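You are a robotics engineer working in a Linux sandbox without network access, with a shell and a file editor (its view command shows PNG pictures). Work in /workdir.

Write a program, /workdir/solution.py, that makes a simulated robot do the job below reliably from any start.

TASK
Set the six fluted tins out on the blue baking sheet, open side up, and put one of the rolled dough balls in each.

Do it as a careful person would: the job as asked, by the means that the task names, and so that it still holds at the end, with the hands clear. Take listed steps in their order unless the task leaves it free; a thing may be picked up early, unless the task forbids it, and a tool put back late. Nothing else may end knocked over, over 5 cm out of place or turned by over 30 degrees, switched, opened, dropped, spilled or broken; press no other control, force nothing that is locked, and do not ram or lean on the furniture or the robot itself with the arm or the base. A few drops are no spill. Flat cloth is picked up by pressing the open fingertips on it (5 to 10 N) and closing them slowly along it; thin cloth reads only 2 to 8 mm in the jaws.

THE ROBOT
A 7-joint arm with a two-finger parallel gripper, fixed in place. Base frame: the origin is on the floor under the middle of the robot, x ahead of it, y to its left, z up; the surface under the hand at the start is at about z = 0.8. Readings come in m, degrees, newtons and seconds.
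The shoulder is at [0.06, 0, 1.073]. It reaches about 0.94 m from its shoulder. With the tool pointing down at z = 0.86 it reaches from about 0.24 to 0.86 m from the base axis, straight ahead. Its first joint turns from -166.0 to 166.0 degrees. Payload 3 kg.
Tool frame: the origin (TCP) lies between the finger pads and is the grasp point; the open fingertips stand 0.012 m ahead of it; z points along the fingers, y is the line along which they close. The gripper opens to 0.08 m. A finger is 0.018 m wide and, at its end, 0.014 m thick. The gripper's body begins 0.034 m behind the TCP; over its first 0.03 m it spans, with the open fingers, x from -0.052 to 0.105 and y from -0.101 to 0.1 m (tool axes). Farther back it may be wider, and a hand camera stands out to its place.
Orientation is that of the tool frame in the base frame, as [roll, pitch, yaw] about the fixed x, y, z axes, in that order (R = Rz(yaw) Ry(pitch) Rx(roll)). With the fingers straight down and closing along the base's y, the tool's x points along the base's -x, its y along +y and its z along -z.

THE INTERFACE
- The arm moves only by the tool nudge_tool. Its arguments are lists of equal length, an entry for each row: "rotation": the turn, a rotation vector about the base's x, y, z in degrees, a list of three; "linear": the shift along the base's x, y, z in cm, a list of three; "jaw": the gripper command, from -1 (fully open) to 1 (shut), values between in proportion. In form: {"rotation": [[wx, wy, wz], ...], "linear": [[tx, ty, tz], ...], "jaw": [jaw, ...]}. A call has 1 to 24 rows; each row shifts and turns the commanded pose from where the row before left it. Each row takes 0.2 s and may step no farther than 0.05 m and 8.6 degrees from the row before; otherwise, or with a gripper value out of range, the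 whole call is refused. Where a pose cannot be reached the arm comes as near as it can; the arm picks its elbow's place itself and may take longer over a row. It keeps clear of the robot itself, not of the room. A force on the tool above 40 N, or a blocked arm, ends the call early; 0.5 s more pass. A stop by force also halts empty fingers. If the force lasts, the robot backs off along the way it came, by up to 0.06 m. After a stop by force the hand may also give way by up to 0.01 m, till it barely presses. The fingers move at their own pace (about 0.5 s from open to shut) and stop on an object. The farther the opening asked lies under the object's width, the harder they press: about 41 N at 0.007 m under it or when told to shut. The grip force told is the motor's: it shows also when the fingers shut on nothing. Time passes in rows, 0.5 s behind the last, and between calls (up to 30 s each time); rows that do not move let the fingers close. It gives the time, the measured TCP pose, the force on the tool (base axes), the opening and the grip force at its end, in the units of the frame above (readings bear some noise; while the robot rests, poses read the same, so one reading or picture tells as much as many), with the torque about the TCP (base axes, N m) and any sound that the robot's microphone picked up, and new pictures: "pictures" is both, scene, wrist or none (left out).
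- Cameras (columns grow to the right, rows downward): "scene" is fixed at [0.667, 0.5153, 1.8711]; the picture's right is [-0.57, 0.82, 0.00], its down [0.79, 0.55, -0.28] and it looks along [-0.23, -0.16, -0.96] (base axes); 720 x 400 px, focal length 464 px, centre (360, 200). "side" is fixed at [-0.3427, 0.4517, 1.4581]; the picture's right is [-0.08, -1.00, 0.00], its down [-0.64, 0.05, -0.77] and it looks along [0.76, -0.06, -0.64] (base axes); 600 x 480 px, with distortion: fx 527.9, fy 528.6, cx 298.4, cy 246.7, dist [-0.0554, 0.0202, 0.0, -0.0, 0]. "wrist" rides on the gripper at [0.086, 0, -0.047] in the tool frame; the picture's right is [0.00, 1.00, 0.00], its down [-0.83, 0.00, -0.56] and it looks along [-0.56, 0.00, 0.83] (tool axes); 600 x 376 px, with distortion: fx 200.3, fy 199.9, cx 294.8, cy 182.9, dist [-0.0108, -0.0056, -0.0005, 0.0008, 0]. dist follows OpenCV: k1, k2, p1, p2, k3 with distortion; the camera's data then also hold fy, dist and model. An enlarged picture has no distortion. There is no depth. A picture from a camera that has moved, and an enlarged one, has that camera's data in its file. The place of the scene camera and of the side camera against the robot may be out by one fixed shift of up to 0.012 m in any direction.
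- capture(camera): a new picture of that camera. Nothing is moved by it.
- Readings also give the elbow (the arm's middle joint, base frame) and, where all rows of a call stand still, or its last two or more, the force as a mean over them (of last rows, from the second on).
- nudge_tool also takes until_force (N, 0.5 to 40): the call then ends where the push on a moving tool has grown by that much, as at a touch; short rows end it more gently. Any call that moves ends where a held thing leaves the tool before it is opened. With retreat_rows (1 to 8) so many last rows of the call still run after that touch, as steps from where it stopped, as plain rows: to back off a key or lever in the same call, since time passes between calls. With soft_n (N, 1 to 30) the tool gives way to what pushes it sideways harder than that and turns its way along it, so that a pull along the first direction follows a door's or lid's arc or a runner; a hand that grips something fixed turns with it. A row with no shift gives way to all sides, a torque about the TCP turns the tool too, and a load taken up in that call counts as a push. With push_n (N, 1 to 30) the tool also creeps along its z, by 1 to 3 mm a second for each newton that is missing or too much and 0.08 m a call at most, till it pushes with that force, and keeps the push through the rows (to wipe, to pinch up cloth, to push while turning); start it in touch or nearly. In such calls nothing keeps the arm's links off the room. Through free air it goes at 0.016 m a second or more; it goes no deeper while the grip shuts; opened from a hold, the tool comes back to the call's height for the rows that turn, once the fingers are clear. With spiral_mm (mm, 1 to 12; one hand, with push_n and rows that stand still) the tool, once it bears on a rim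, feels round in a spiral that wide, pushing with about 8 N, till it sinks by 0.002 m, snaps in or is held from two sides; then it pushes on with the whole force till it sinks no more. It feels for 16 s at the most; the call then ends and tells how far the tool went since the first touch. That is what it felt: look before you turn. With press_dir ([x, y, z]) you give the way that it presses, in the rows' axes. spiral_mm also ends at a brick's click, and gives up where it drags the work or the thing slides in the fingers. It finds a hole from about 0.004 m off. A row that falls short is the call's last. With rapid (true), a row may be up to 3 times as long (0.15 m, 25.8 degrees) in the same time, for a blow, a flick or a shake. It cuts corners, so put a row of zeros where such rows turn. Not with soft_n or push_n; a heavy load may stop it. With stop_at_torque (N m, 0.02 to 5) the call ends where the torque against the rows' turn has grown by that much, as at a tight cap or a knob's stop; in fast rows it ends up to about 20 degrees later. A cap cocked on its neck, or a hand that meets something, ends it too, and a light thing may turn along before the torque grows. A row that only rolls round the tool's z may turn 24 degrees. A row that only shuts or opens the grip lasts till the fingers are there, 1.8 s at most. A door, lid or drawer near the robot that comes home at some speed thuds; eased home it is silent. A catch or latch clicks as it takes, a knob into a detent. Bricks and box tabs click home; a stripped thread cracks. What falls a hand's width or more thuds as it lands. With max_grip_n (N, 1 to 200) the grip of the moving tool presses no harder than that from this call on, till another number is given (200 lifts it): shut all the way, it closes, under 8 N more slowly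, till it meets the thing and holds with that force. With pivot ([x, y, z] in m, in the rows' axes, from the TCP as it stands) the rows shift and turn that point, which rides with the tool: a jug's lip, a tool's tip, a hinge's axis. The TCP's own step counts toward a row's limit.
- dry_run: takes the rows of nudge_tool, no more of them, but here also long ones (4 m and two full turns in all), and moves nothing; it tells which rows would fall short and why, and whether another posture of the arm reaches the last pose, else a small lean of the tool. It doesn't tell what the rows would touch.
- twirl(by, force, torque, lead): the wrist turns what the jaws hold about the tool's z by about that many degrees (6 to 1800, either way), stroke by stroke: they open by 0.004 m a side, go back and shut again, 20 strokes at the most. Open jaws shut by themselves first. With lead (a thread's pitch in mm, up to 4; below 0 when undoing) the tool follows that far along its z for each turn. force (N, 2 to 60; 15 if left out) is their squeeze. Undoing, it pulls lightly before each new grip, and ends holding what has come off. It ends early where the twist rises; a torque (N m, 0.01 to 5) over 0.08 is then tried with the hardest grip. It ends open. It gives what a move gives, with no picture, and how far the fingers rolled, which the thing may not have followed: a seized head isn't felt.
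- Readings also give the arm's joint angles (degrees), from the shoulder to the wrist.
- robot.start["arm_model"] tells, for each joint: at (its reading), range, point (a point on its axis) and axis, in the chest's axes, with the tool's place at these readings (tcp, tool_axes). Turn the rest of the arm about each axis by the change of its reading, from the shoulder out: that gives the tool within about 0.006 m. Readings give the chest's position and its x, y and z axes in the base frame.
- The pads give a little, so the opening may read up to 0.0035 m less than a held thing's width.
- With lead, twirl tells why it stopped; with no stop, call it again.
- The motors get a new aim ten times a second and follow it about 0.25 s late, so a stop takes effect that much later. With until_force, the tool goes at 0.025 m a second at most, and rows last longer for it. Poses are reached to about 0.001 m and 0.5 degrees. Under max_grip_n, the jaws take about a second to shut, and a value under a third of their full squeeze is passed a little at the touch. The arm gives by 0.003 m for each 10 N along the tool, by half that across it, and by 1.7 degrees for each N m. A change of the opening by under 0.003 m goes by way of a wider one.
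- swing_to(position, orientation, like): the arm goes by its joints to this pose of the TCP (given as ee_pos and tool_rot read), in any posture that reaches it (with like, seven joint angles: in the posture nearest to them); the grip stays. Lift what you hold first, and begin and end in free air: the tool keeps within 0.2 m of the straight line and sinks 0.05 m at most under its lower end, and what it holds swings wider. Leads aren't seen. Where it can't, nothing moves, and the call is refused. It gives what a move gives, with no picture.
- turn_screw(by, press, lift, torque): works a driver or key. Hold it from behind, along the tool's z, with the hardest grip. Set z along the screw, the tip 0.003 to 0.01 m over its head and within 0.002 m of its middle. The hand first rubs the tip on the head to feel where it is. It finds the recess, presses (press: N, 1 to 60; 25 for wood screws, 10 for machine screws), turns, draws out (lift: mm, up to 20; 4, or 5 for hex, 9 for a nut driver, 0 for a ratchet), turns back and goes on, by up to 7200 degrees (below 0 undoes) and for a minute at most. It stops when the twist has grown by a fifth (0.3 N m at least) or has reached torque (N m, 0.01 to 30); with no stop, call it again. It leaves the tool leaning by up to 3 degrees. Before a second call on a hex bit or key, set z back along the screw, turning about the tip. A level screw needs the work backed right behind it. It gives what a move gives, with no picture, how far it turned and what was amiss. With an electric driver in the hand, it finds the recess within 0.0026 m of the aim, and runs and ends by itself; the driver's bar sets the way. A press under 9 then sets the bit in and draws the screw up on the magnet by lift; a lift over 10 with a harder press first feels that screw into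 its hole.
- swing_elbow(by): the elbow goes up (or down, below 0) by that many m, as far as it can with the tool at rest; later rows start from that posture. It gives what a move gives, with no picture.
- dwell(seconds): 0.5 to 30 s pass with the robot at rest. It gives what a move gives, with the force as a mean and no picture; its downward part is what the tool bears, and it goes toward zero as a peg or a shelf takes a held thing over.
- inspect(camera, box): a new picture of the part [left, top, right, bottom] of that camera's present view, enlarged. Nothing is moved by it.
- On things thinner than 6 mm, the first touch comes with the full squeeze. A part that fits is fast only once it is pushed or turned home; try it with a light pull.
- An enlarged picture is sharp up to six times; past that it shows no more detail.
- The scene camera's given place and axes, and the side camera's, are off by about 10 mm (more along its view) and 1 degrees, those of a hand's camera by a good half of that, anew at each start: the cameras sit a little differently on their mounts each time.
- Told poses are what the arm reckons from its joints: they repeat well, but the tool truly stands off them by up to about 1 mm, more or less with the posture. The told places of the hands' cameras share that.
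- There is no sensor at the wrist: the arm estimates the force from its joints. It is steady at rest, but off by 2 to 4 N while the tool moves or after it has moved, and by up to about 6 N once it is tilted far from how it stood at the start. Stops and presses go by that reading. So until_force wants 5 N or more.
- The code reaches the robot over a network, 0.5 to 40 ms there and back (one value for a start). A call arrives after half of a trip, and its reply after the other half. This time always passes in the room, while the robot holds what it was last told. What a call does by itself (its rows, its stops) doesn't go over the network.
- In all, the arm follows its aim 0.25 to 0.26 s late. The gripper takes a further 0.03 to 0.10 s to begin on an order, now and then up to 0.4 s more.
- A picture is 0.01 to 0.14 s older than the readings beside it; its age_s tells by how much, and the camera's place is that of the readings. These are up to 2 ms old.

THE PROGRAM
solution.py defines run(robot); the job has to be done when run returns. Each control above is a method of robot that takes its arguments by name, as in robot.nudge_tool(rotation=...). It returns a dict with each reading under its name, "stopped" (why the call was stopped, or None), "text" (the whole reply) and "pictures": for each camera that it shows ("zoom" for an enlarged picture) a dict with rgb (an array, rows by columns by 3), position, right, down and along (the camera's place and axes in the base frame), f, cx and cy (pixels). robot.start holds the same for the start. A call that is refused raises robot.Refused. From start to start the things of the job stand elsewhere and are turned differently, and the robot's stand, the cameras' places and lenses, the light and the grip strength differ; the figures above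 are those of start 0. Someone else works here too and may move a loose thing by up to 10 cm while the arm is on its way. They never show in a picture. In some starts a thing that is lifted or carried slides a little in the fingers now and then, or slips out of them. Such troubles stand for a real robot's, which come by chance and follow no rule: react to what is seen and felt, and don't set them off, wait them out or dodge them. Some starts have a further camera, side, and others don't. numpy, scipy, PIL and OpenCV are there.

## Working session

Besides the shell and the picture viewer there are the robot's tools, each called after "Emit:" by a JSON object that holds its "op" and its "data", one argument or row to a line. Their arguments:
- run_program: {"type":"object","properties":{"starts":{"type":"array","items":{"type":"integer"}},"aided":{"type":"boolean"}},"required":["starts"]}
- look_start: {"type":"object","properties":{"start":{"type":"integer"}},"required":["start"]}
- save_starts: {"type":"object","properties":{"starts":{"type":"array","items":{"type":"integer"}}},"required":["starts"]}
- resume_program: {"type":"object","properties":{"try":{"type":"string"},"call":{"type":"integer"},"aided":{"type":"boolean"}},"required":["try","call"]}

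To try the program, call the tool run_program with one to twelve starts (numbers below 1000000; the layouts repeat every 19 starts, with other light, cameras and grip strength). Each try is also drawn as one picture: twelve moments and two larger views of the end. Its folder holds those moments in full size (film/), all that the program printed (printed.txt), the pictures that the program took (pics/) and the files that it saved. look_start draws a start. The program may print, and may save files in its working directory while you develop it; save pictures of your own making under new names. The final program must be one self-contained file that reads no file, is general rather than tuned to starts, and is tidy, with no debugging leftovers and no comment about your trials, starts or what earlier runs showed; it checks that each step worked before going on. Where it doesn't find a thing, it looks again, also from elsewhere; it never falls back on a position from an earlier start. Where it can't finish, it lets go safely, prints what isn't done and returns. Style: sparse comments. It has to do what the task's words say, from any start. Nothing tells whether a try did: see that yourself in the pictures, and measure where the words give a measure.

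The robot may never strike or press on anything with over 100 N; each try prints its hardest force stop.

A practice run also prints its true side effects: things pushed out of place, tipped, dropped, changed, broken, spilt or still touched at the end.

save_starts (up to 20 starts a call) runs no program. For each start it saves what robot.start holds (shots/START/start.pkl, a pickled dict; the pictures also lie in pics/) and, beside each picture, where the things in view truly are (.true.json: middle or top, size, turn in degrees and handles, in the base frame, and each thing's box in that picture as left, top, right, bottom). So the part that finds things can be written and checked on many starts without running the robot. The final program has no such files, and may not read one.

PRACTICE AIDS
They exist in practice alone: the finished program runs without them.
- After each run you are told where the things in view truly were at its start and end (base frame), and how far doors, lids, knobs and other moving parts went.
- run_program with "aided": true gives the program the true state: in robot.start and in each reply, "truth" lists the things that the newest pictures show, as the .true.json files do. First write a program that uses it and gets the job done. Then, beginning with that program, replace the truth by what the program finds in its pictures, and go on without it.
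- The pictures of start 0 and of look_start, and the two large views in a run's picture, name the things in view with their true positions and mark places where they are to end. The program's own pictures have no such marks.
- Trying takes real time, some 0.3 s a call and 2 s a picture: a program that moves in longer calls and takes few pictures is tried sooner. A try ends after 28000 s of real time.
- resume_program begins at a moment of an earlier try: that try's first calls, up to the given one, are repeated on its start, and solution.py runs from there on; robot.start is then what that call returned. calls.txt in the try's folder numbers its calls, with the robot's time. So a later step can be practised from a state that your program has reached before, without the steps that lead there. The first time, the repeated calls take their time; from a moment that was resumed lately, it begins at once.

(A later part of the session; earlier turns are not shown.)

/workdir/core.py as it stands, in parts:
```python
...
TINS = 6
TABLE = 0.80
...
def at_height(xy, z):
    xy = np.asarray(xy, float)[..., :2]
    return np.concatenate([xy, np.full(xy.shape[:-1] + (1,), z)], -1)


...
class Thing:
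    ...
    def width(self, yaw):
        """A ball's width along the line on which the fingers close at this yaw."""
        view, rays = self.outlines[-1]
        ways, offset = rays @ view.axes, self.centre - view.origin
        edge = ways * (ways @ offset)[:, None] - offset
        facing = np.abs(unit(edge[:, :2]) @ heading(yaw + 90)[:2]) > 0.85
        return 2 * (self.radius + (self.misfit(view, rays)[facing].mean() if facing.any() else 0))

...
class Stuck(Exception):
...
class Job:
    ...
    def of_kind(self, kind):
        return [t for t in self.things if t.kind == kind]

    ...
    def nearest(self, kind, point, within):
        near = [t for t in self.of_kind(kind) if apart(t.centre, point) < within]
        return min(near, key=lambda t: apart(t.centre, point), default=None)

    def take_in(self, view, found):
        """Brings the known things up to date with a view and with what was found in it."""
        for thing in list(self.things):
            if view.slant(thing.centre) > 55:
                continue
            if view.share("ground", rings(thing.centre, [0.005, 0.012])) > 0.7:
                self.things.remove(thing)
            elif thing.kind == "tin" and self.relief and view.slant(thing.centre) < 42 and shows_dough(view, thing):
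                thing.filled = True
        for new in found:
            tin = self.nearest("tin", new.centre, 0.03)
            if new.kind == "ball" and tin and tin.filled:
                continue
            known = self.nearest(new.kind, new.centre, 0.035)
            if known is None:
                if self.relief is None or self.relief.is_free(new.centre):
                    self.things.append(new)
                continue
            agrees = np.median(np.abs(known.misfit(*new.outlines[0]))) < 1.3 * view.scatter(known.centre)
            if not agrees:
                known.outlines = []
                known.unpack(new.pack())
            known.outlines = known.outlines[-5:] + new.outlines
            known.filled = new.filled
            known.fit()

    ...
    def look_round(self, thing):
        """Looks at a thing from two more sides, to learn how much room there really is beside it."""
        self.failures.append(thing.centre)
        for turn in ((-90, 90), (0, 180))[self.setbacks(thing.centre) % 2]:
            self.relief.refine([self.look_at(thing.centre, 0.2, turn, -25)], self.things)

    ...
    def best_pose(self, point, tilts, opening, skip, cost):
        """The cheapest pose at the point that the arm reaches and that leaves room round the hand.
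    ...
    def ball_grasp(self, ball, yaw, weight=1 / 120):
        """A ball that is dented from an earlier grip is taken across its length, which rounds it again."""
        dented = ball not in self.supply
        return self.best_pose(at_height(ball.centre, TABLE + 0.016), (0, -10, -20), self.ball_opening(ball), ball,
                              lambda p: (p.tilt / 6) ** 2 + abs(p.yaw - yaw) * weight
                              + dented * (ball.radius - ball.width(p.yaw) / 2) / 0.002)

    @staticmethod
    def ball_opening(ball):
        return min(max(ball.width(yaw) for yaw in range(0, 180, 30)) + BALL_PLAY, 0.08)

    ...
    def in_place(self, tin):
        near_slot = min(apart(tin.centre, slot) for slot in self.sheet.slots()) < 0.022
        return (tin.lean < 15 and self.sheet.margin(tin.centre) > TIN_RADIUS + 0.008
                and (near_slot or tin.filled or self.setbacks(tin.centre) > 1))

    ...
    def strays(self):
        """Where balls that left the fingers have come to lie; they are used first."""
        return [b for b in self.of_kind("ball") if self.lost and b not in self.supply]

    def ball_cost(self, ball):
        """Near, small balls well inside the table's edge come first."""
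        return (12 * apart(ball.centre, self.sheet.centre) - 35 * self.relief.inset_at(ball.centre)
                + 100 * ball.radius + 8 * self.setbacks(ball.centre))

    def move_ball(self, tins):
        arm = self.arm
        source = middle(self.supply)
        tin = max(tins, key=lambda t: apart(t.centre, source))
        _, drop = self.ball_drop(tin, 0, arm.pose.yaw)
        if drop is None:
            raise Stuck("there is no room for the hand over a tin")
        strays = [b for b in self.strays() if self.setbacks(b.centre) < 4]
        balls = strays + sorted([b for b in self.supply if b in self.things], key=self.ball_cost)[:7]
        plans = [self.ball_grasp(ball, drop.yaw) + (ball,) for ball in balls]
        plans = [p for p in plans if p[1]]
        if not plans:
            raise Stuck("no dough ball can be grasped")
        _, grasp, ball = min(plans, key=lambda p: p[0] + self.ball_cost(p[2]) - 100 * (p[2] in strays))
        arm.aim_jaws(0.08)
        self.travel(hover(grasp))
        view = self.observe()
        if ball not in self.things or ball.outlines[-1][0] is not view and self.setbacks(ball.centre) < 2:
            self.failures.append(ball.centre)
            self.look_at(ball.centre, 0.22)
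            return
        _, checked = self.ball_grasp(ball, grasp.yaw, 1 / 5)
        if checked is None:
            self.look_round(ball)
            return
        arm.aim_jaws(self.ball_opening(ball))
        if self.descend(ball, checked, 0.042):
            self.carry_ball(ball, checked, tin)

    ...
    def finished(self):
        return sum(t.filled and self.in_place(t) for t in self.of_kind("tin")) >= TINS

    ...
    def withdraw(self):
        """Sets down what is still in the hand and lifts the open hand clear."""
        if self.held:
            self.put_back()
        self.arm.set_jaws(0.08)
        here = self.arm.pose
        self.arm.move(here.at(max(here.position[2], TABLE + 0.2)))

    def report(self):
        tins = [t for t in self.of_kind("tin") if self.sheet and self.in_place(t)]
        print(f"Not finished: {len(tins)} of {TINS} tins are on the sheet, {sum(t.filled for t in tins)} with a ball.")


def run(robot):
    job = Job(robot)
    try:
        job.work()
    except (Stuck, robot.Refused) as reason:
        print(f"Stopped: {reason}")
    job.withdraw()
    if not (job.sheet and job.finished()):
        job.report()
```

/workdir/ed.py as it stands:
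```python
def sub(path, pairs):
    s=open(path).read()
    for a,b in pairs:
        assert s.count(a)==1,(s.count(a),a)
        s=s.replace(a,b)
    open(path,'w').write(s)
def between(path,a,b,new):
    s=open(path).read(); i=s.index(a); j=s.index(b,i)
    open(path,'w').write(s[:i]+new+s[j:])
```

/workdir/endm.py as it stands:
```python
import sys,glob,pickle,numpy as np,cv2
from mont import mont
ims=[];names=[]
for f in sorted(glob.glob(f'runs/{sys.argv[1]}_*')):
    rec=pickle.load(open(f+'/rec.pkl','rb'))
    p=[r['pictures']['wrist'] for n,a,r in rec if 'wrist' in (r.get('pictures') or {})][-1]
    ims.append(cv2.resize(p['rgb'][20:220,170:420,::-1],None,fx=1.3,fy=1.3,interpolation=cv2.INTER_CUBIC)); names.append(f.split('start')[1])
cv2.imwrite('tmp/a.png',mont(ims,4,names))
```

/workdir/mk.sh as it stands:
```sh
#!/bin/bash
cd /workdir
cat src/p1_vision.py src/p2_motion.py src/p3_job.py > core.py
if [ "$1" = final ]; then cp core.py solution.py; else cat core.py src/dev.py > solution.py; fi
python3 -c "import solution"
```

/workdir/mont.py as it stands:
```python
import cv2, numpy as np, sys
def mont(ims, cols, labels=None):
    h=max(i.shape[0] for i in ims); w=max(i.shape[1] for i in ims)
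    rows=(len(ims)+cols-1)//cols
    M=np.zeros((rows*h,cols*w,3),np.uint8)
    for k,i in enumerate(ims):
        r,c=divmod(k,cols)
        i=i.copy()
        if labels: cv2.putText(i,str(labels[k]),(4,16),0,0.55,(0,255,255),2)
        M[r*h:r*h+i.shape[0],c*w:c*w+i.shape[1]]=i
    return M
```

```bash
cd /workdir && sed -n 160,176p runs/015_start77/log.txt | cut -c1-220; echo ...; sed -n 294,392p runs/015_start77/log.txt | cut -c1-200
```

```text
observe
descend tin[0.6086, 0.4896, 0.8309] r=0.0318 lean=1 n=4 pose[0.6086, 0.4896, 0.8269] yaw=-58 rel=-100 tilt=0 L=0.648 0.0350
  #76 t=152.2 rows=1 [0.609, 0.4892, 0.8616] w=0.0767 ff=0.0 F [-0.9, 1.8, 1.1] j7=94 {}  
  #77 t=154.1 rows=7 [0.6088, 0.4905, 0.8269] w=0.0767 ff=0.1 F [-0.8, 2.4, 0.2] j7=93 {'until_force': 7}  
carry_tin tin[0.6086, 0.4896, 0.8309] r=0.0318 lean=1 n=4 pose[0.6086, 0.4896, 0.8269] yaw=-58 rel=-100 tilt=0 L=0.648 [0.5112, 0.3924, 0.8272]
  #78 t=155.7 rows=1 [0.6081, 0.4905, 0.8267] w=0.0593 ff=13.3 F [1.4, 2.7, -1.0] j7=93 {'max_grip_n': 15}  
  #79 t=156.6 rows=2 [0.6086, 0.4893, 0.8627] w=0.0593 ff=13.7 F [0.2, 1.3, -1.7] j7=93 {}  
detour pose[0.6086, 0.4893, 0.8627] yaw=-58 rel=-100 tilt=-0 L=0.647 pose[0.6027, 0.1173, 0.8651] yaw=-63 rel=-75 tilt=1 L=0.466
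     bend [0.0, 0.0]
  #80 t=159.1 rows=11 [0.6062, 0.2207, 0.8644] w=0.0249 ff=0.0 F [2.0, -2.2, -0.1] j7=76 {'pictures': 'wrist'} stopped in row 10: the held thing left the tool; the commanded pose is now the measured one 
observe
  #81 t=160.4 rows=1 [0.6047, 0.2253, 0.8641] w=0.0766 ff=0.1 F [1.6, 2.0, 0.2] j7=76 {'max_grip_n': 200}  
  #82 t=161.4 rows=2 [0.6058, 0.2203, 0.8999] w=0.0766 ff=0.1 F [0.5, 2.7, -2.2] j7=77 {'pictures': 'wrist'}  
observe
search [3] 
look_at [0.6062, 0.2207, 0.8644]
  #83 swing_elbow [0.6058, 0.2205, 0.8997] [42.4, 21.2, -20.7, 119.0, 9.8, 41.0, 77.1] -> [42.4, 21.3, -20.7, 119.0, 9.8, 41.1, 77.1] 
...
observe
move_ball [2]
  #152 t=291.1 rows=15 [0.2858, 0.5201, 0.8833] w=0.0800 ff=0.1 F [1.1, 1.5, -1.6] j7=-58 {'pictures': 'wrist'}  
observe
descend ball[0.2868, 0.5203, 0.8166] r=0.0276 lean=0 n=6 pose[0.2868, 0.5203, 0.816] yaw=136 rel=70 tilt=0 L=0.482 0.0420
  #153 t=292.5 rows=1 [0.2879, 0.5191, 0.8579] w=0.0640 ff=0.1 F [-1.4, 2.7, 1.6] j7=-56 {}  
  #154 t=294.9 rows=9 [0.2868, 0.5204, 0.816] w=0.0640 ff=0.0 F [0.7, 0.9, -0.1] j7=-54 {'until_force': 7}  
carry_ball ball[0.2868, 0.5203, 0.8166] r=0.0276 lean=0 n=6 pose[0.2868, 0.5203, 0.816] yaw=136 rel=70 tilt=0 L=0.482 tin[0.5301, 0.0456, 0.827] r=0.0317 lean=1 n=6
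  #155 t=296.6 rows=1 [0.2869, 0.5205, 0.8161] w=0.0464 ff=1.0 F [0.2, 0.4, -1.0] j7=-54 {'max_grip_n': 1}  
  #157 t=299.2 rows=4 [0.2865, 0.5202, 0.8841] w=0.0426 ff=1.0 F [-0.5, 0.9, -3.0] j7=-59 {'pictures': 'wrist'}  
detour pose[0.2865, 0.5202, 0.8841] yaw=136 rel=70 tilt=0 L=0.480 pose[0.5301, 0.0456, 0.892] yaw=136 rel=130 tilt=0 L=0.385
     bend [0.14, 0.0]
FAULT ball 15 16
  #158 t=302.9 rows=15 [0.5393, 0.0871, 0.8918] w=0.0588 ff=0.1 F [-0.6, 0.4, -2.1] j7=-123 {}  
  #159 t=303.8 rows=2 [0.5392, 0.088, 0.8917] w=0.0588 ff=0.2 F [-1.2, 1.6, -0.9] j7=-122 {}  
  #160 t=308.2 rows=1 [0.5391, 0.088, 0.8916] w=0.0000 ff=0.9 F [0.9, 2.3, -1.7] j7=-122 {'pictures': 'wrist'}  
observe
     new ball[0.5477, 0.1485, 0.8173] r=0.0264 lean=0 n=1
  #161 t=309.4 rows=1 [0.5391, 0.088, 0.8916] w=0.0678 ff=0.0 F [0.2, 2.5, -1.6] j7=-122 {'max_grip_n': 200}  
  #162 t=310.2 rows=1 [0.5391, 0.0881, 0.8999] w=0.0678 ff=0.1 F [-1.1, 0.8, -0.2] j7=-123 {'pictures': 'wrist'}  
observe
search [3] 
move_ball [2]
  #163 t=312.6 rows=4 [0.5476, 0.1485, 0.8913] w=0.0798 ff=0.0 F [0.6, 3.5, -1.9] j7=-144 {'pictures': 'wrist'}  
observe
descend ball[0.5454, 0.1424, 0.8173] r=0.0270 lean=0 n=1 pose[0.5454, 0.1424, 0.823] yaw=166 rel=150 tilt=0 L=0.420 0.0420
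  #164 t=313.6 rows=1 [0.5458, 0.1417, 0.8651] w=0.0648 ff=0.1 F [1.5, 3.0, -1.1] j7=-143 {}  
  #165 t=315.9 rows=9 [0.5463, 0.1431, 0.8225] w=0.0648 ff=0.1 F [-0.7, 0.8, -0.3] j7=-138 {'until_force': 7}  
carry_ball ball[0.5454, 0.1424, 0.8173] r=0.0270 lean=0 n=1 pose[0.5454, 0.1424, 0.823] yaw=166 rel=150 tilt=0 L=0.420 tin[0.5307, 0.0451, 0.827] r=0.0316 lean=2 n=6
  #166 t=318.1 rows=1 [0.5458, 0.1431, 0.8227] w=0.0396 ff=1.2 F [0.9, 1.4, -0.8] j7=-138 {'max_grip_n': 1}  
  #168 t=321.1 rows=4 [0.545, 0.1422, 0.8907] w=0.0357 ff=0.5 F [1.4, 2.2, -1.2] j7=-145 {'pictures': 'wrist'}  
detour pose[0.545, 0.1422, 0.8907] yaw=166 rel=150 tilt=-0 L=0.418 pose[0.5307, 0.0451, 0.892] yaw=160 rel=155 tilt=0 L=0.386
     bend [-0.02, 0.0]
  #169 t=322.5 rows=3 [0.5308, 0.0445, 0.8924] w=0.0356 ff=0.9 F [-0.5, 2.8, -1.2] j7=-153 {'pictures': 'wrist'}  
observe
     gone tin[0.6018, 0.1156, 0.8276] r=0.0319 lean=2 n=6
     new tin[0.576, 0.0216, 0.8536] r=0.0317 lean=62 n=1
  #170 t=323.4 rows=1 [0.5313, 0.0454, 0.867] w=0.0356 ff=0.0 F [2.9, 2.4, -2.0] j7=-150 {}  
  #171 t=325.1 rows=6 [0.5302, 0.0453, 0.8419] w=0.0356 ff=1.0 F [0.9, 2.2, -0.3] j7=-148 {'until_force': 5}  
  #172 t=326.0 rows=1 [0.5303, 0.0453, 0.8418] w=0.0686 ff=0.0 F [0.9, 2.4, 0.8] j7=-148 {'max_grip_n': 200}  
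  #173 t=327.2 rows=3 [0.5297, 0.0449, 0.8998] w=0.0686 ff=0.2 F [0.6, 1.4, -1.0] j7=-153 {'pictures': 'wrist'}  
observe
move_tin [1]
look_round tin[0.5925, 0.0212, 0.8288] r=0.0317 lean=1 n=1
look_at [0.5925, 0.0212, 0.8288] 0.2000  
  #174 t=333.5 rows=24 [0.6797, 0.0239, 0.9212] w=0.0686 ff=0.1 F [-0.2, 1.6, 1.2] j7=3 {'pictures': 'wrist'}  
observe
look_at [0.5929, 0.0218, 0.829] 0.2000  
  #175 t=340.4 rows=24 [0.5069, 0.0195, 0.9507] w=0.0686 ff=0.1 F [0.9, 0.3, 0.3] j7=-170 {}  
  #176 t=341.2 rows=1 [0.507, 0.018, 0.9219] w=0.0686 ff=0.1 F [1.0, 0.1, -2.3] j7=-168 {'pictures': 'wrist'}  
observe
move_tin [1]
  #177 t=345.6 rows=7 [0.5919, 0.0219, 0.8968] w=0.0766 ff=0.0 F [0.6, 1.2, -0.9] j7=-123 {'pictures': 'wrist'}  
observe
move_tin [1]
look_round tin[0.5926, 0.0218, 0.8288] r=0.0320 lean=3 n=4
look_at [0.5926, 0.0218, 0.8288] 0.2000  
  #178 t=352.8 rows=24 [0.5946, -0.047, 0.9466] w=0.0766 ff=0.0 F [0.9, 1.8, -0.3] j7=24 {}  
  #179 t=354.9 rows=7 [0.5958, -0.065, 0.9215] w=0.0766 ff=0.1 F [0.8, 1.7, -0.4] j7=52 {'pictures': 'wrist'}  
observe
look_at [0.5925, 0.0218, 0.8287] 0.2000  
  #180 t=361.8 rows=24 [0.5892, 0.1086, 0.9508] w=0.0766 ff=0.0 F [1.7, 1.2, -1.7] j7=-56 {}  
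  #181 t=362.6 rows=1 [0.5889, 0.1077, 0.9215] w=0.0766 ff=0.0 F [-0.1, 1.4, -0.6] j7=-53 {'pictures': 'wrist'}  
observe
move_ball [1]
  #182 t=369.4 rows=17 [0.2851, 0.5843, 0.8835] w=0.0796 ff=0.0 F [0.6, 1.5, -2.0] j7=90 {'pictures': 'wrist'}  
observe
descend ball[0.2837, 0.5859, 0.8161] r=0.0264 lean=0 n=5 pose[0.2837, 0.5859, 0.816] yaw=-16 rel=-85 tilt=0 L=0.541 0.0420
  #183 t=371.7 rows=1 [0.2826, 0.5871, 0.8582] w=0.0616 ff=0.0 F [0.6, 2.9, -1.8] j7=90 {}  
  #184 t=374.0 rows=9 [0.2831, 0.5859, 0.8155] w=0.0616 ff=0.0 F [1.0, 1.0, -1.3] j7=91 {'until_force': 7}  
carry_ball ball[0.2837, 0.5859, 0.8161] r=0.0264 lean=0 n=5 pose[0.2837, 0.5859, 0.816] yaw=-16 rel=-85 tilt=0 L=0.541 tin[0.5925, 0.0219, 0.8285] r=0.0322 lean=3 n=6
  #185 t=375.7 rows=1 [0.2831, 0.586, 0.8158] w=0.0426 ff=1.1 F [2.0, 0.3, -1.1] j7=91 {'max_grip_n': 1}  
  #187 t=378.8 rows=4 [0.2841, 0.586, 0.8843] w=0.0384 ff=1.3 F [0.5, 1.0, -1.3] j7=89 {'pictures': 'wrist'}  
detour pose[0.2841, 0.586, 0.8843] yaw=-16 rel=-85 tilt=-0 L=0.540 pose[0.5925, 0.0219, 0.892] yaw=-53 rel=-55 tilt=0 L=0.446
     bend [0.06, -0.02]
  #188 t=383.3 rows=19 [0.5926, 0.0214, 0.8915] w=0.0383 ff=1.0 F [-0.6, 0.8, -2.0] j7=51 {'pictures': 'wrist'}  
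observe
  #189 t=384.2 rows=1 [0.5927, 0.0225, 0.8675] w=0.0383 ff=0.6 F [-0.3, 1.1, -1.6] j7=51 {}  
  #190 t=385.9 rows=6 [0.5929, 0.0222, 0.8422] w=0.0383 ff=1.1 F [0.8, 2.2, -1.3] j7=50 {'until_force': 5}  
  #191 t=386.8 rows=1 [0.5929, 0.022, 0.8421] w=0.0653 ff=0.1 F [0.1, 1.5, -1.0] j7=50 {'max_grip_n': 200}  
  #192 t=388.0 rows=3 [0.5918, 0.0222, 0.8999] w=0.0653 ff=0.0 F [-1.5, 0.9, -0.4] j7=51 {'pictures': 'wrist'}  
observe
     new ball[0.6205, -0.0507, 0.8173] r=0.0314 lean=0 n=1
measure_sheet
look_at [0.6362, 0.0838, 0.804] 0.3600 
  #193 t=389.8 rows=6 [0.658, 0.0461, 1.0966] w=0.0653 ff=0.1 F [0.3, 1.2, -1.9] j7=58 {'pictures': 'wrist'}  
observe
   mount [-0.0048, -0.0011, -0.0063, 0.0084, 0.0031, 0.0039] sheet [0.6355, 0.0845, 0.804] [0.1676, 0.1146]
      tin[0.6103, -0.0378, 0.8266] r=0.0317 lean=0 n=1 filled
      tin[0.5919, 0.0225, 0.8264] r=0.0317 lean=0 n=1 filled
      tin[0.7398, 0.1207, 0.8264] r=0.0317 lean=0 n=1 filled
      tin[0.5343, 0.0407, 0.8245] r=0.0315 lean=0 n=1 filled
      tin[0.6739, 0.1889, 0.822] r=0.0314 lean=0 n=1 filled
      tin[0.6694, 0.0483, 0.8236] r=0.0315 lean=0 n=1 filled
withdraw
  #194 t=391.2 rows=1 [0.6577, 0.046, 1.0963] w=0.0800 ff=0.1 F [1.0, 1.5, -1.3] j7=58 {'max_grip_n': 200}  
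  #195 t=391.9 rows=1 [0.6577, 0.046, 1.0963] w=0.0800 ff=0.1 F [0.8, 1.8, -1.1] j7=58 {}  
```

```bash
cd /workdir && python3 - <<'E'
import pickle,cv2,numpy as np
from mont import mont
ims=[];ns=(157,160,162,163,168,169)
rec=pickle.load(open(f'runs/015_start77/rec.pkl','rb'))
for n in ns:
    ims.append(cv2.resize(rec[n][2]['pictures']['wrist']['rgb'][...,::-1],None,fx=.8,fy=.8))
cv2.imwrite('tmp/a.png',mont(ims,3,[str(n) for n in ns]))
E
```

```text
(no output)
```

View /workdir/tmp/a.png

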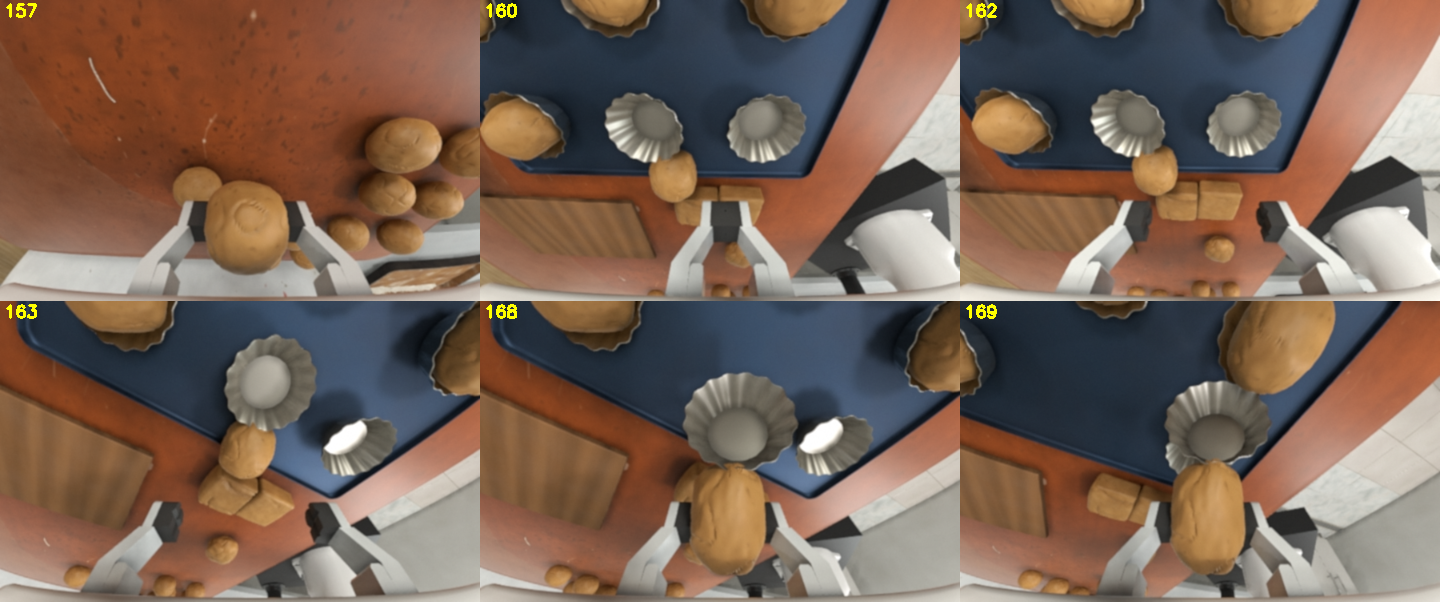

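```bash
cd /workdir && python3 - <<'E'
from ed import *
sub('src/p3_job.py',[
('''        """A ball that is dented from an earlier grip is taken across its length, which rounds it again."""
        dented = ball not in self.supply
        return self.best_pose(at_height(ball.centre, TABLE + 0.016), (0, -10, -20), self.ball_opening(ball), ball,
                              lambda p: (p.tilt / 6) ** 2 + abs(p.yaw - yaw) * weight
                              + dented * (ball.radius - ball.width(p.yaw) / 2) / 0.002)
''','''        """A ball that is dented from an earlier grip is taken across its length, which rounds it again."""
        dented = ball not in self.supply
        tilts = (0, -10, -20, 10, 20) if dented else (0, -10, -20)
        return self.best_pose(at_height(ball.centre, TABLE + 0.016), tilts, self.ball_opening(ball), ball,
                              lambda p: (p.tilt / 6) ** 2 + abs(p.yaw - yaw) * weight
                              + dented * (ball.radius - ball.width(p.yaw) / 2) / 0.002)
'''),
('''        return [b for b in self.of_kind("ball") if self.lost and b not in self.supply]
''','''        smallest = 0.88 * min(b.radius for b in self.supply)
        return [b for b in self.of_kind("ball") if self.lost and b not in self.supply and b.radius > smallest]
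'''),
('''        balls = strays + sorted([b for b in self.supply if b in self.things], key=self.ball_cost)[:7]
        plans = [self.ball_grasp(ball, drop.yaw) + (ball,) for ball in balls]
        plans = [p for p in plans if p[1]]
        if not plans:
            raise Stuck("no dough ball can be grasped")
        _, grasp, ball = min(plans, key=lambda p: p[0] + self.ball_cost(p[2]) - 100 * (p[2] in strays))
''','''        balls = strays or sorted([b for b in self.supply if b in self.things], key=self.ball_cost)[:7]
        if not balls:
            raise Stuck("no dough ball is left")
        plans = [self.ball_grasp(ball, drop.yaw) + (ball,) for ball in balls]
        _, grasp, ball = min(plans, key=lambda p: p[0] + self.ball_cost(p[2]))
        if grasp is None:
            self.look_round(ball)
            return
'''),
('''            tin = self.nearest("tin", new.centre, 0.03)
            if new.kind == "ball"''','''            tin = self.nearest("tin", new.centre, 0.04)
            if new.kind == "ball"'''),
('''    def report(self):
        tins = [t for t in self.of_kind("tin") if self.sheet and self.in_place(t)]
        print(f"Not finished: {len(tins)} of {TINS} tins are on the sheet, {sum(t.filled for t in tins)} with a ball.")
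''','''    def report(self):
        tins = [t for t in self.of_kind("tin") if self.sheet and self.in_place(t)]
        filled = sum(t.filled for t in tins)
        if filled < TINS:
            print(f"Not finished: {len(tins)} of {TINS} tins are on the sheet, {filled} of them with a ball.")
        if self.lost:
            print("A dough ball that was taken up does not lie in a tin.")
'''),
('''    job.withdraw()
    if not (job.sheet and job.finished()):
        job.report()
''','''    job.withdraw()
    job.report()
'''),
])
E
cat > src/faults2.py <<'E'

# ---- practice only: the remembered sheet is wrong once, and one tin and one ball find no place at first
_survey0 = Job.survey
def _survey(self):
    _survey0(self)
    self.sheet = replace(self.sheet, centre=self.sheet.centre + np.array([0.05, -0.05, 0]))
    self._n = {'slot': 0, 'tin': 0}
Job.survey = _survey
_slot0, _tin0 = Job.reach_slot, Job.reach_tin
def _slot(self, *a):
    self._n['slot'] += 1
    drop = _slot0(self, *a)
    return None if self._n['slot'] == 3 else drop
def _tin(self, *a):
    self._n['tin'] += 1
    tin, drop = _tin0(self, *a)
    return (tin, None) if self._n['tin'] == 2 else (tin, drop)
Job.reach_slot, Job.reach_tin = _slot, _tin
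E
./mk.sh && cat core.py src/dev.py src/faults.py > solution.py && python3 -c "import solution"
```

```text
(no output)
```

Emit:
{"op": "run_program", "data": {
  "starts": [78,87]
}}

```text
start 78: the program ran to its end; ended at 394 s after 207 calls; force stops 0; side effects: none; picture: runs/016_start78/film.png
truly, at the start (base frame, m): blue baking sheet middle [0.091, -0.699, 0.804], turned -137.0 degrees; fluted tin middle [0.361, -0.525, 0.82], turned -136.0 degrees; fluted tin middle [0.238, -0.653, 0.816], turned 136.0 degrees; fluted tin middle [0.302, -0.584, 0.82], turned 50.0 degrees; fluted tin middle [0.225, -0.502, 0.812], turned 132.0 degrees; fluted tin middle [0.492, -0.647, 0.82], turned -69.0 degrees; fluted tin middle [0.414, -0.717, 0.82], turned -136.0 degrees; dough ball middle [0.588, -0.354, 0.818]; dough ball middle [0.521, -0.358, 0.819]; dough ball middle [0.481, -0.434, 0.82]; dough ball middle [0.43, -0.493, 0.82]; dough ball middle [0.64, -0.246, 0.819]; dough ball middle [0.56, -0.29, 0.82]; dough ball middle [0.439, -0.378, 0.817]; dough ball middle [0.635, -0.174, 0.819]; dough ball middle [0.557, -0.212, 0.82]
truly, at the end (base frame, m): blue baking sheet middle [0.091, -0.699, 0.804], turned -137.0 degrees; fluted tin middle [0.055, -0.591, 0.816], turned -136.0 degrees; fluted tin middle [-0.016, -0.658, 0.816], turned -29.0 degrees; fluted tin middle [0.054, -0.733, 0.816], turned 54.0 degrees; fluted tin middle [0.196, -0.74, 0.816], turned 88.0 degrees; fluted tin middle [0.126, -0.666, 0.816], turned -69.0 degrees; fluted tin middle [0.125, -0.806, 0.816], turned -175.0 degrees; dough ball middle [0.126, -0.666, 0.828]; dough ball middle [0.054, -0.591, 0.83]; dough ball middle [-0.016, -0.658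, 0.833]; dough ball middle [0.125, -0.806, 0.833]; dough ball middle [0.64, -0.246, 0.819]; dough ball middle [0.56, -0.29, 0.82]; dough ball middle [0.054, -0.733, 0.826]; dough ball middle [0.635, -0.174, 0.819]; dough ball middle [0.557, -0.212, 0.82]
calls 207 tin 8/9 ball 9/10 looks 4 real 1333s

start 87: the program ran to its end; ended at 476 s after 227 calls; force stops 0; side effects: none; picture: runs/016_start87/film.png
truly, at the start (base frame, m): blue baking sheet middle [0.61, -0.29, 0.804], turned -90.0 degrees; fluted tin middle [0.522, 0.091, 0.812], turned 80.0 degrees; fluted tin middle [0.671, -0.043, 0.82], turned 75.0 degrees; fluted tin middle [0.755, 0.015, 0.82], turned -90.0 degrees; fluted tin middle [0.755, -0.079, 0.82], turned -90.0 degrees; fluted tin middle [0.843, 0.063, 0.818], turned -12.0 degrees; fluted tin middle [0.843, -0.079, 0.82], turned -90.0 degrees; dough ball middle [0.716, 0.315, 0.818]; dough ball middle [0.672, 0.265, 0.819]; dough ball middle [0.697, 0.183, 0.82]; dough ball middle [0.703, 0.105, 0.82]; dough ball middle [0.677, 0.429, 0.819]; dough ball middle [0.651, 0.341, 0.82]; dough ball middle [0.628, 0.193, 0.817]; dough ball middle [0.622, 0.476, 0.819]; dough ball middle [0.593, 0.394, 0.82]
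truly, at the end (base frame, m): blue baking sheet middle [0.615, -0.286, 0.804], turned -89.0 degrees; fluted tin middle [0.514, -0.24, 0.816], turned 111.0 degrees; fluted tin middle [0.515, -0.334, 0.816], turned 2.0 degrees; fluted tin middle [0.615, -0.239, 0.816], turned -89.0 degrees; fluted tin middle [0.616, -0.333, 0.816], turned -119.0 degrees; fluted tin middle [0.716, -0.238, 0.816], turned -5.0 degrees; fluted tin middle [0.717, -0.331, 0.816], turned -121.0 degrees; dough ball middle [0.615, -0.238, 0.828]; dough ball middle [0.513, -0.24, 0.829]; dough ball middle [0.717, -0.331, 0.831]; dough ball middle [0.516, -0.337, 0.83]; dough ball middle [0.677, 0.429, 0.819]; dough ball middle [0.651, 0.341, 0.82]; dough ball middle [0.616, -0.333, 0.827]; dough ball middle [0.622, 0.476, 0.819]; dough ball middle [0.593, 0.394, 0.82]
calls 227 tin 8/8 ball 11/16 looks 9 real 1498s
```

```bash
cd /workdir && for r in 78 87; do echo == $r; grep -n "FAULT\|new ball\|gone\|move_ball\|look_round\|^search\|^look_at\|stopped\|^carry_ball" runs/016_start$r/log.txt | cut -c1-150 | tail -48; done; python3 endm.py 016
```

```text
== 78
43:FAULT tin 3 8
52:search [3] 
57:look_at [0.1387, -0.6138, 0.828] 0.2200
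74:  #29 t=69.7 rows=5 [-0.0152, -0.6572, 0.8237] w=0.0597 ff=12.3 F [-0.4, 0.9, -1.7] j7=22 {'until_force': 5} stopped in row 5: the force on the too
90:FAULT tin 7 11
99:search [3] 
115:  #50 t=104.0 rows=5 [0.0555, -0.7322, 0.825] w=0.0592 ff=12.5 F [0.0, -0.2, -1.1] j7=42 {'until_force': 5} stopped in row 5: the force on the too
135:  #61 t=123.4 rows=5 [0.1254, -0.8064, 0.8263] w=0.0603 ff=11.6 F [-1.0, -2.7, 0.0] j7=51 {'until_force': 5} stopped in row 5: the force on the to
136:  #62 t=124.6 rows=2 [0.125, -0.8072, 0.824] w=0.0603 ff=12.4 F [-0.5, -1.7, -0.7] j7=51 {'until_force': 5} stopped in row 2: the force on the too
156:  #73 t=143.4 rows=5 [0.0555, -0.5916, 0.8237] w=0.0609 ff=11.7 F [-1.9, -0.4, -2.2] j7=7 {'until_force': 5} stopped in row 5: the force on the to
176:  #84 t=162.5 rows=5 [0.1262, -0.6658, 0.8231] w=0.0600 ff=12.0 F [-0.3, -1.4, 0.1] j7=0 {'until_force': 5} stopped in row 5: the force on the too
195:  #94 t=178.7 rows=5 [0.1965, -0.7405, 0.83] w=0.0609 ff=12.5 F [0.5, -1.8, 0.4] j7=91 {'until_force': 5} stopped in row 5: the force on the tool 
200:move_ball [6]
208:carry_ball ball[0.4283, -0.4927, 0.8183] r=0.0287 lean=0 n=6 pose[0.4283, -0.4927, 0.816] yaw=57 rel=110 tilt=0 L=0.529 tin[0.125, -0.8062, 0.8249
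213:FAULT ball 2 15
218:     new ball[0.4307, -0.4971, 0.8173] r=0.0272 lean=0 n=1
222:search [3] 
223:move_ball [6]
230:carry_ball ball[0.4311, -0.4967, 0.8175] r=0.0274 lean=0 n=3 pose[0.4311, -0.4967, 0.8162] yaw=67 rel=120 tilt=0 L=0.534 tin[0.125, -0.8062, 0.824
242:move_ball [5]
248:carry_ball ball[0.4794, -0.4338, 0.8172] r=0.0294 lean=0 n=4 pose[0.4794, -0.4338, 0.816] yaw=-86 rel=-40 tilt=0 L=0.517 tin[-0.0156, -0.6569, 0.8
253:FAULT ball 11 23
258:     new ball[0.2274, -0.4832, 0.8173] r=0.0288 lean=0 n=1
262:search [3] 
263:move_ball [5]
264:look_round ball[0.2274, -0.4832, 0.8173] r=0.0288 lean=0 n=2
265:look_at [0.2274, -0.4832, 0.8173] 0.2000  
268:look_at [0.2271, -0.4822, 0.8187] 0.2000  
272:move_ball [5]
279:carry_ball ball[0.2267, -0.482, 0.8196] r=0.0285 lean=0 n=5 pose[0.2267, -0.482, 0.8164] yaw=-136 rel=-65 tilt=-20 L=0.460 tin[-0.0156, -0.6569, 0
285:     new ball[0.2255, -0.4808, 0.8173] r=0.0286 lean=0 n=1
286:search [3] 
287:move_ball [5]
294:carry_ball ball[0.2261, -0.4812, 0.8198] r=0.0279 lean=0 n=2 pose[0.2261, -0.4812, 0.816] yaw=-116 rel=-45 tilt=-10 L=0.450 tin[-0.0156, -0.6569, 
306:move_ball [4]
313:carry_ball ball[0.4392, -0.3771, 0.8155] r=0.0249 lean=0 n=5 pose[0.4392, -0.3771, 0.816] yaw=-140 rel=-95 tilt=0 L=0.449 tin[0.0546, -0.7317, 0.8
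325:move_ball [3]
331:carry_ball ball[0.481, -0.2902, 0.8163] r=0.0279 lean=0 n=4 pose[0.481, -0.2902, 0.816] yaw=-5 rel=30 tilt=0 L=0.426 tin[0.1962, -0.7394, 0.8258] 
343:move_ball [2]
349:carry_ball ball[0.5222, -0.3571, 0.8163] r=0.0279 lean=0 n=6 pose[0.5222, -0.3571, 0.816] yaw=47 rel=85 tilt=0 L=0.498 tin[0.0564, -0.5899, 0.827]
361:move_ball [1]
368:carry_ball ball[0.5866, -0.3546, 0.8163] r=0.0265 lean=0 n=5 pose[0.5866, -0.3546, 0.816] yaw=106 rel=140 tilt=0 L=0.549 tin[0.1265, -0.6651, 0.82
381:look_at [0.0904, -0.6988, 0.804] 0.3600 
== 87
262:  #131 t=265.7 rows=9 [0.8034, -0.1924, 0.8211] w=0.0670 ff=0.0 F [0.5, 1.4, -0.6] j7=14 {'until_force': 7} stopped in row 9: the force on the too
263:carry_ball ball[0.8033, -0.1919, 0.8173] r=0.0285 lean=0 n=2 pose[0.8033, -0.1919, 0.8161] yaw=-24 rel=-10 tilt=10 L=0.648 tin[0.712, -0.3366, 0.8
268:FAULT ball 5 14
273:     new ball[0.8131, -0.2245, 0.8172] r=0.0297 lean=0 n=1
277:search [3] 
278:move_ball [6]
279:look_round ball[0.8132, -0.2245, 0.8172] r=0.0297 lean=0 n=2
280:look_at [0.8132, -0.2245, 0.8172] 0.2000  
283:     new ball[0.7248, 0.0183, 0.8173] r=0.0251 lean=0 n=1
284:look_at [0.8133, -0.2248, 0.8179] 0.2000  
287:     new ball[0.8342, 0.007, 0.8173] r=0.0220 lean=0 n=1
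288:     new ball[0.8386, -0.036, 0.8172] r=0.0197 lean=0 n=1
289:move_ball [6]
294:     gone ball[0.7248, 0.0183, 0.8173] r=0.0251 lean=0 n=1
295:     gone ball[0.8386, -0.036, 0.8172] r=0.0197 lean=0 n=1
296:look_at [0.7248, 0.0183, 0.8173] 0.2200
300:     gone ball[0.8342, 0.007, 0.8173] r=0.0220 lean=0 n=1
301:move_ball [6]
302:look_round ball[0.811, -0.2239, 0.8213] r=0.0291 lean=0 n=4
303:look_at [0.811, -0.2239, 0.8213] 0.2000  
306:look_at [0.8109, -0.224, 0.8211] 0.2000  
309:move_ball [6]
310:look_round ball[0.811, -0.2239, 0.8212] r=0.0291 lean=0 n=6
311:look_at [0.811, -0.2239, 0.8212] 0.2000  
314:     new ball[0.7267, 0.0155, 0.8173] r=0.0245 lean=0 n=1
315:look_at [0.8105, -0.2241, 0.8224] 0.2000  
318:     new ball[0.8337, 0.0103, 0.8173] r=0.0220 lean=0 n=1
319:     new ball[0.8393, -0.035, 0.8173] r=0.0204 lean=0 n=1
320:     new ball[0.8125, -0.0896, 0.8173] r=0.0200 lean=0 n=1
321:move_ball [6]
326:     gone ball[0.7267, 0.0155, 0.8173] r=0.0245 lean=0 n=1
327:     gone ball[0.8337, 0.0103, 0.8173] r=0.0220 lean=0 n=1
328:     gone ball[0.8393, -0.035, 0.8173] r=0.0204 lean=0 n=1
329:look_at [0.7267, 0.0155, 0.8173] 0.2200
333:     gone ball[0.8125, -0.0896, 0.8173] r=0.0200 lean=0 n=1
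334:move_ball [6]
340:carry_ball ball[0.8101, -0.2242, 0.8225] r=0.0287 lean=0 n=6 pose[0.8101, -0.2242, 0.8164] yaw=-22 rel=-5 tilt=20 L=0.635 tin[0.5102, -0.3368, 0.8
352:move_ball [5]
359:carry_ball ball[0.6954, 0.1822, 0.8167] r=0.0293 lean=0 n=5 pose[0.6954, 0.1822, 0.816] yaw=-39 rel=-55 tilt=0 L=0.575 tin[0.7161, -0.33, 0.8253] 
371:move_ball [4]
377:carry_ball ball[0.6277, 0.1933, 0.8134] r=0.0252 lean=0 n=5 pose[0.6277, 0.1933, 0.816] yaw=-46 rel=-65 tilt=0 L=0.514 tin[0.6155, -0.3321, 0.8258
389:move_ball [3]
395:carry_ball ball[0.5958, 0.2843, 0.8153] r=0.0279 lean=0 n=5 pose[0.5958, 0.2843, 0.816] yaw=43 rel=15 tilt=0 L=0.521 tin[0.7152, -0.2372, 0.826] r
407:move_ball [2]
413:carry_ball ball[0.6716, 0.2659, 0.815] r=0.0281 lean=0 n=6 pose[0.6716, 0.2659, 0.816] yaw=89 rel=65 tilt=0 L=0.581 tin[0.5137, -0.2385, 0.8266] r
425:move_ball [1]
431:carry_ball ball[0.7155, 0.3135, 0.8146] r=0.0265 lean=0 n=6 pose[0.7155, 0.3135, 0.816] yaw=151 rel=125 tilt=0 L=0.640 tin[0.6144, -0.2379, 0.8257
444:look_at [0.61, -0.289, 0.804] 0.3600 
```

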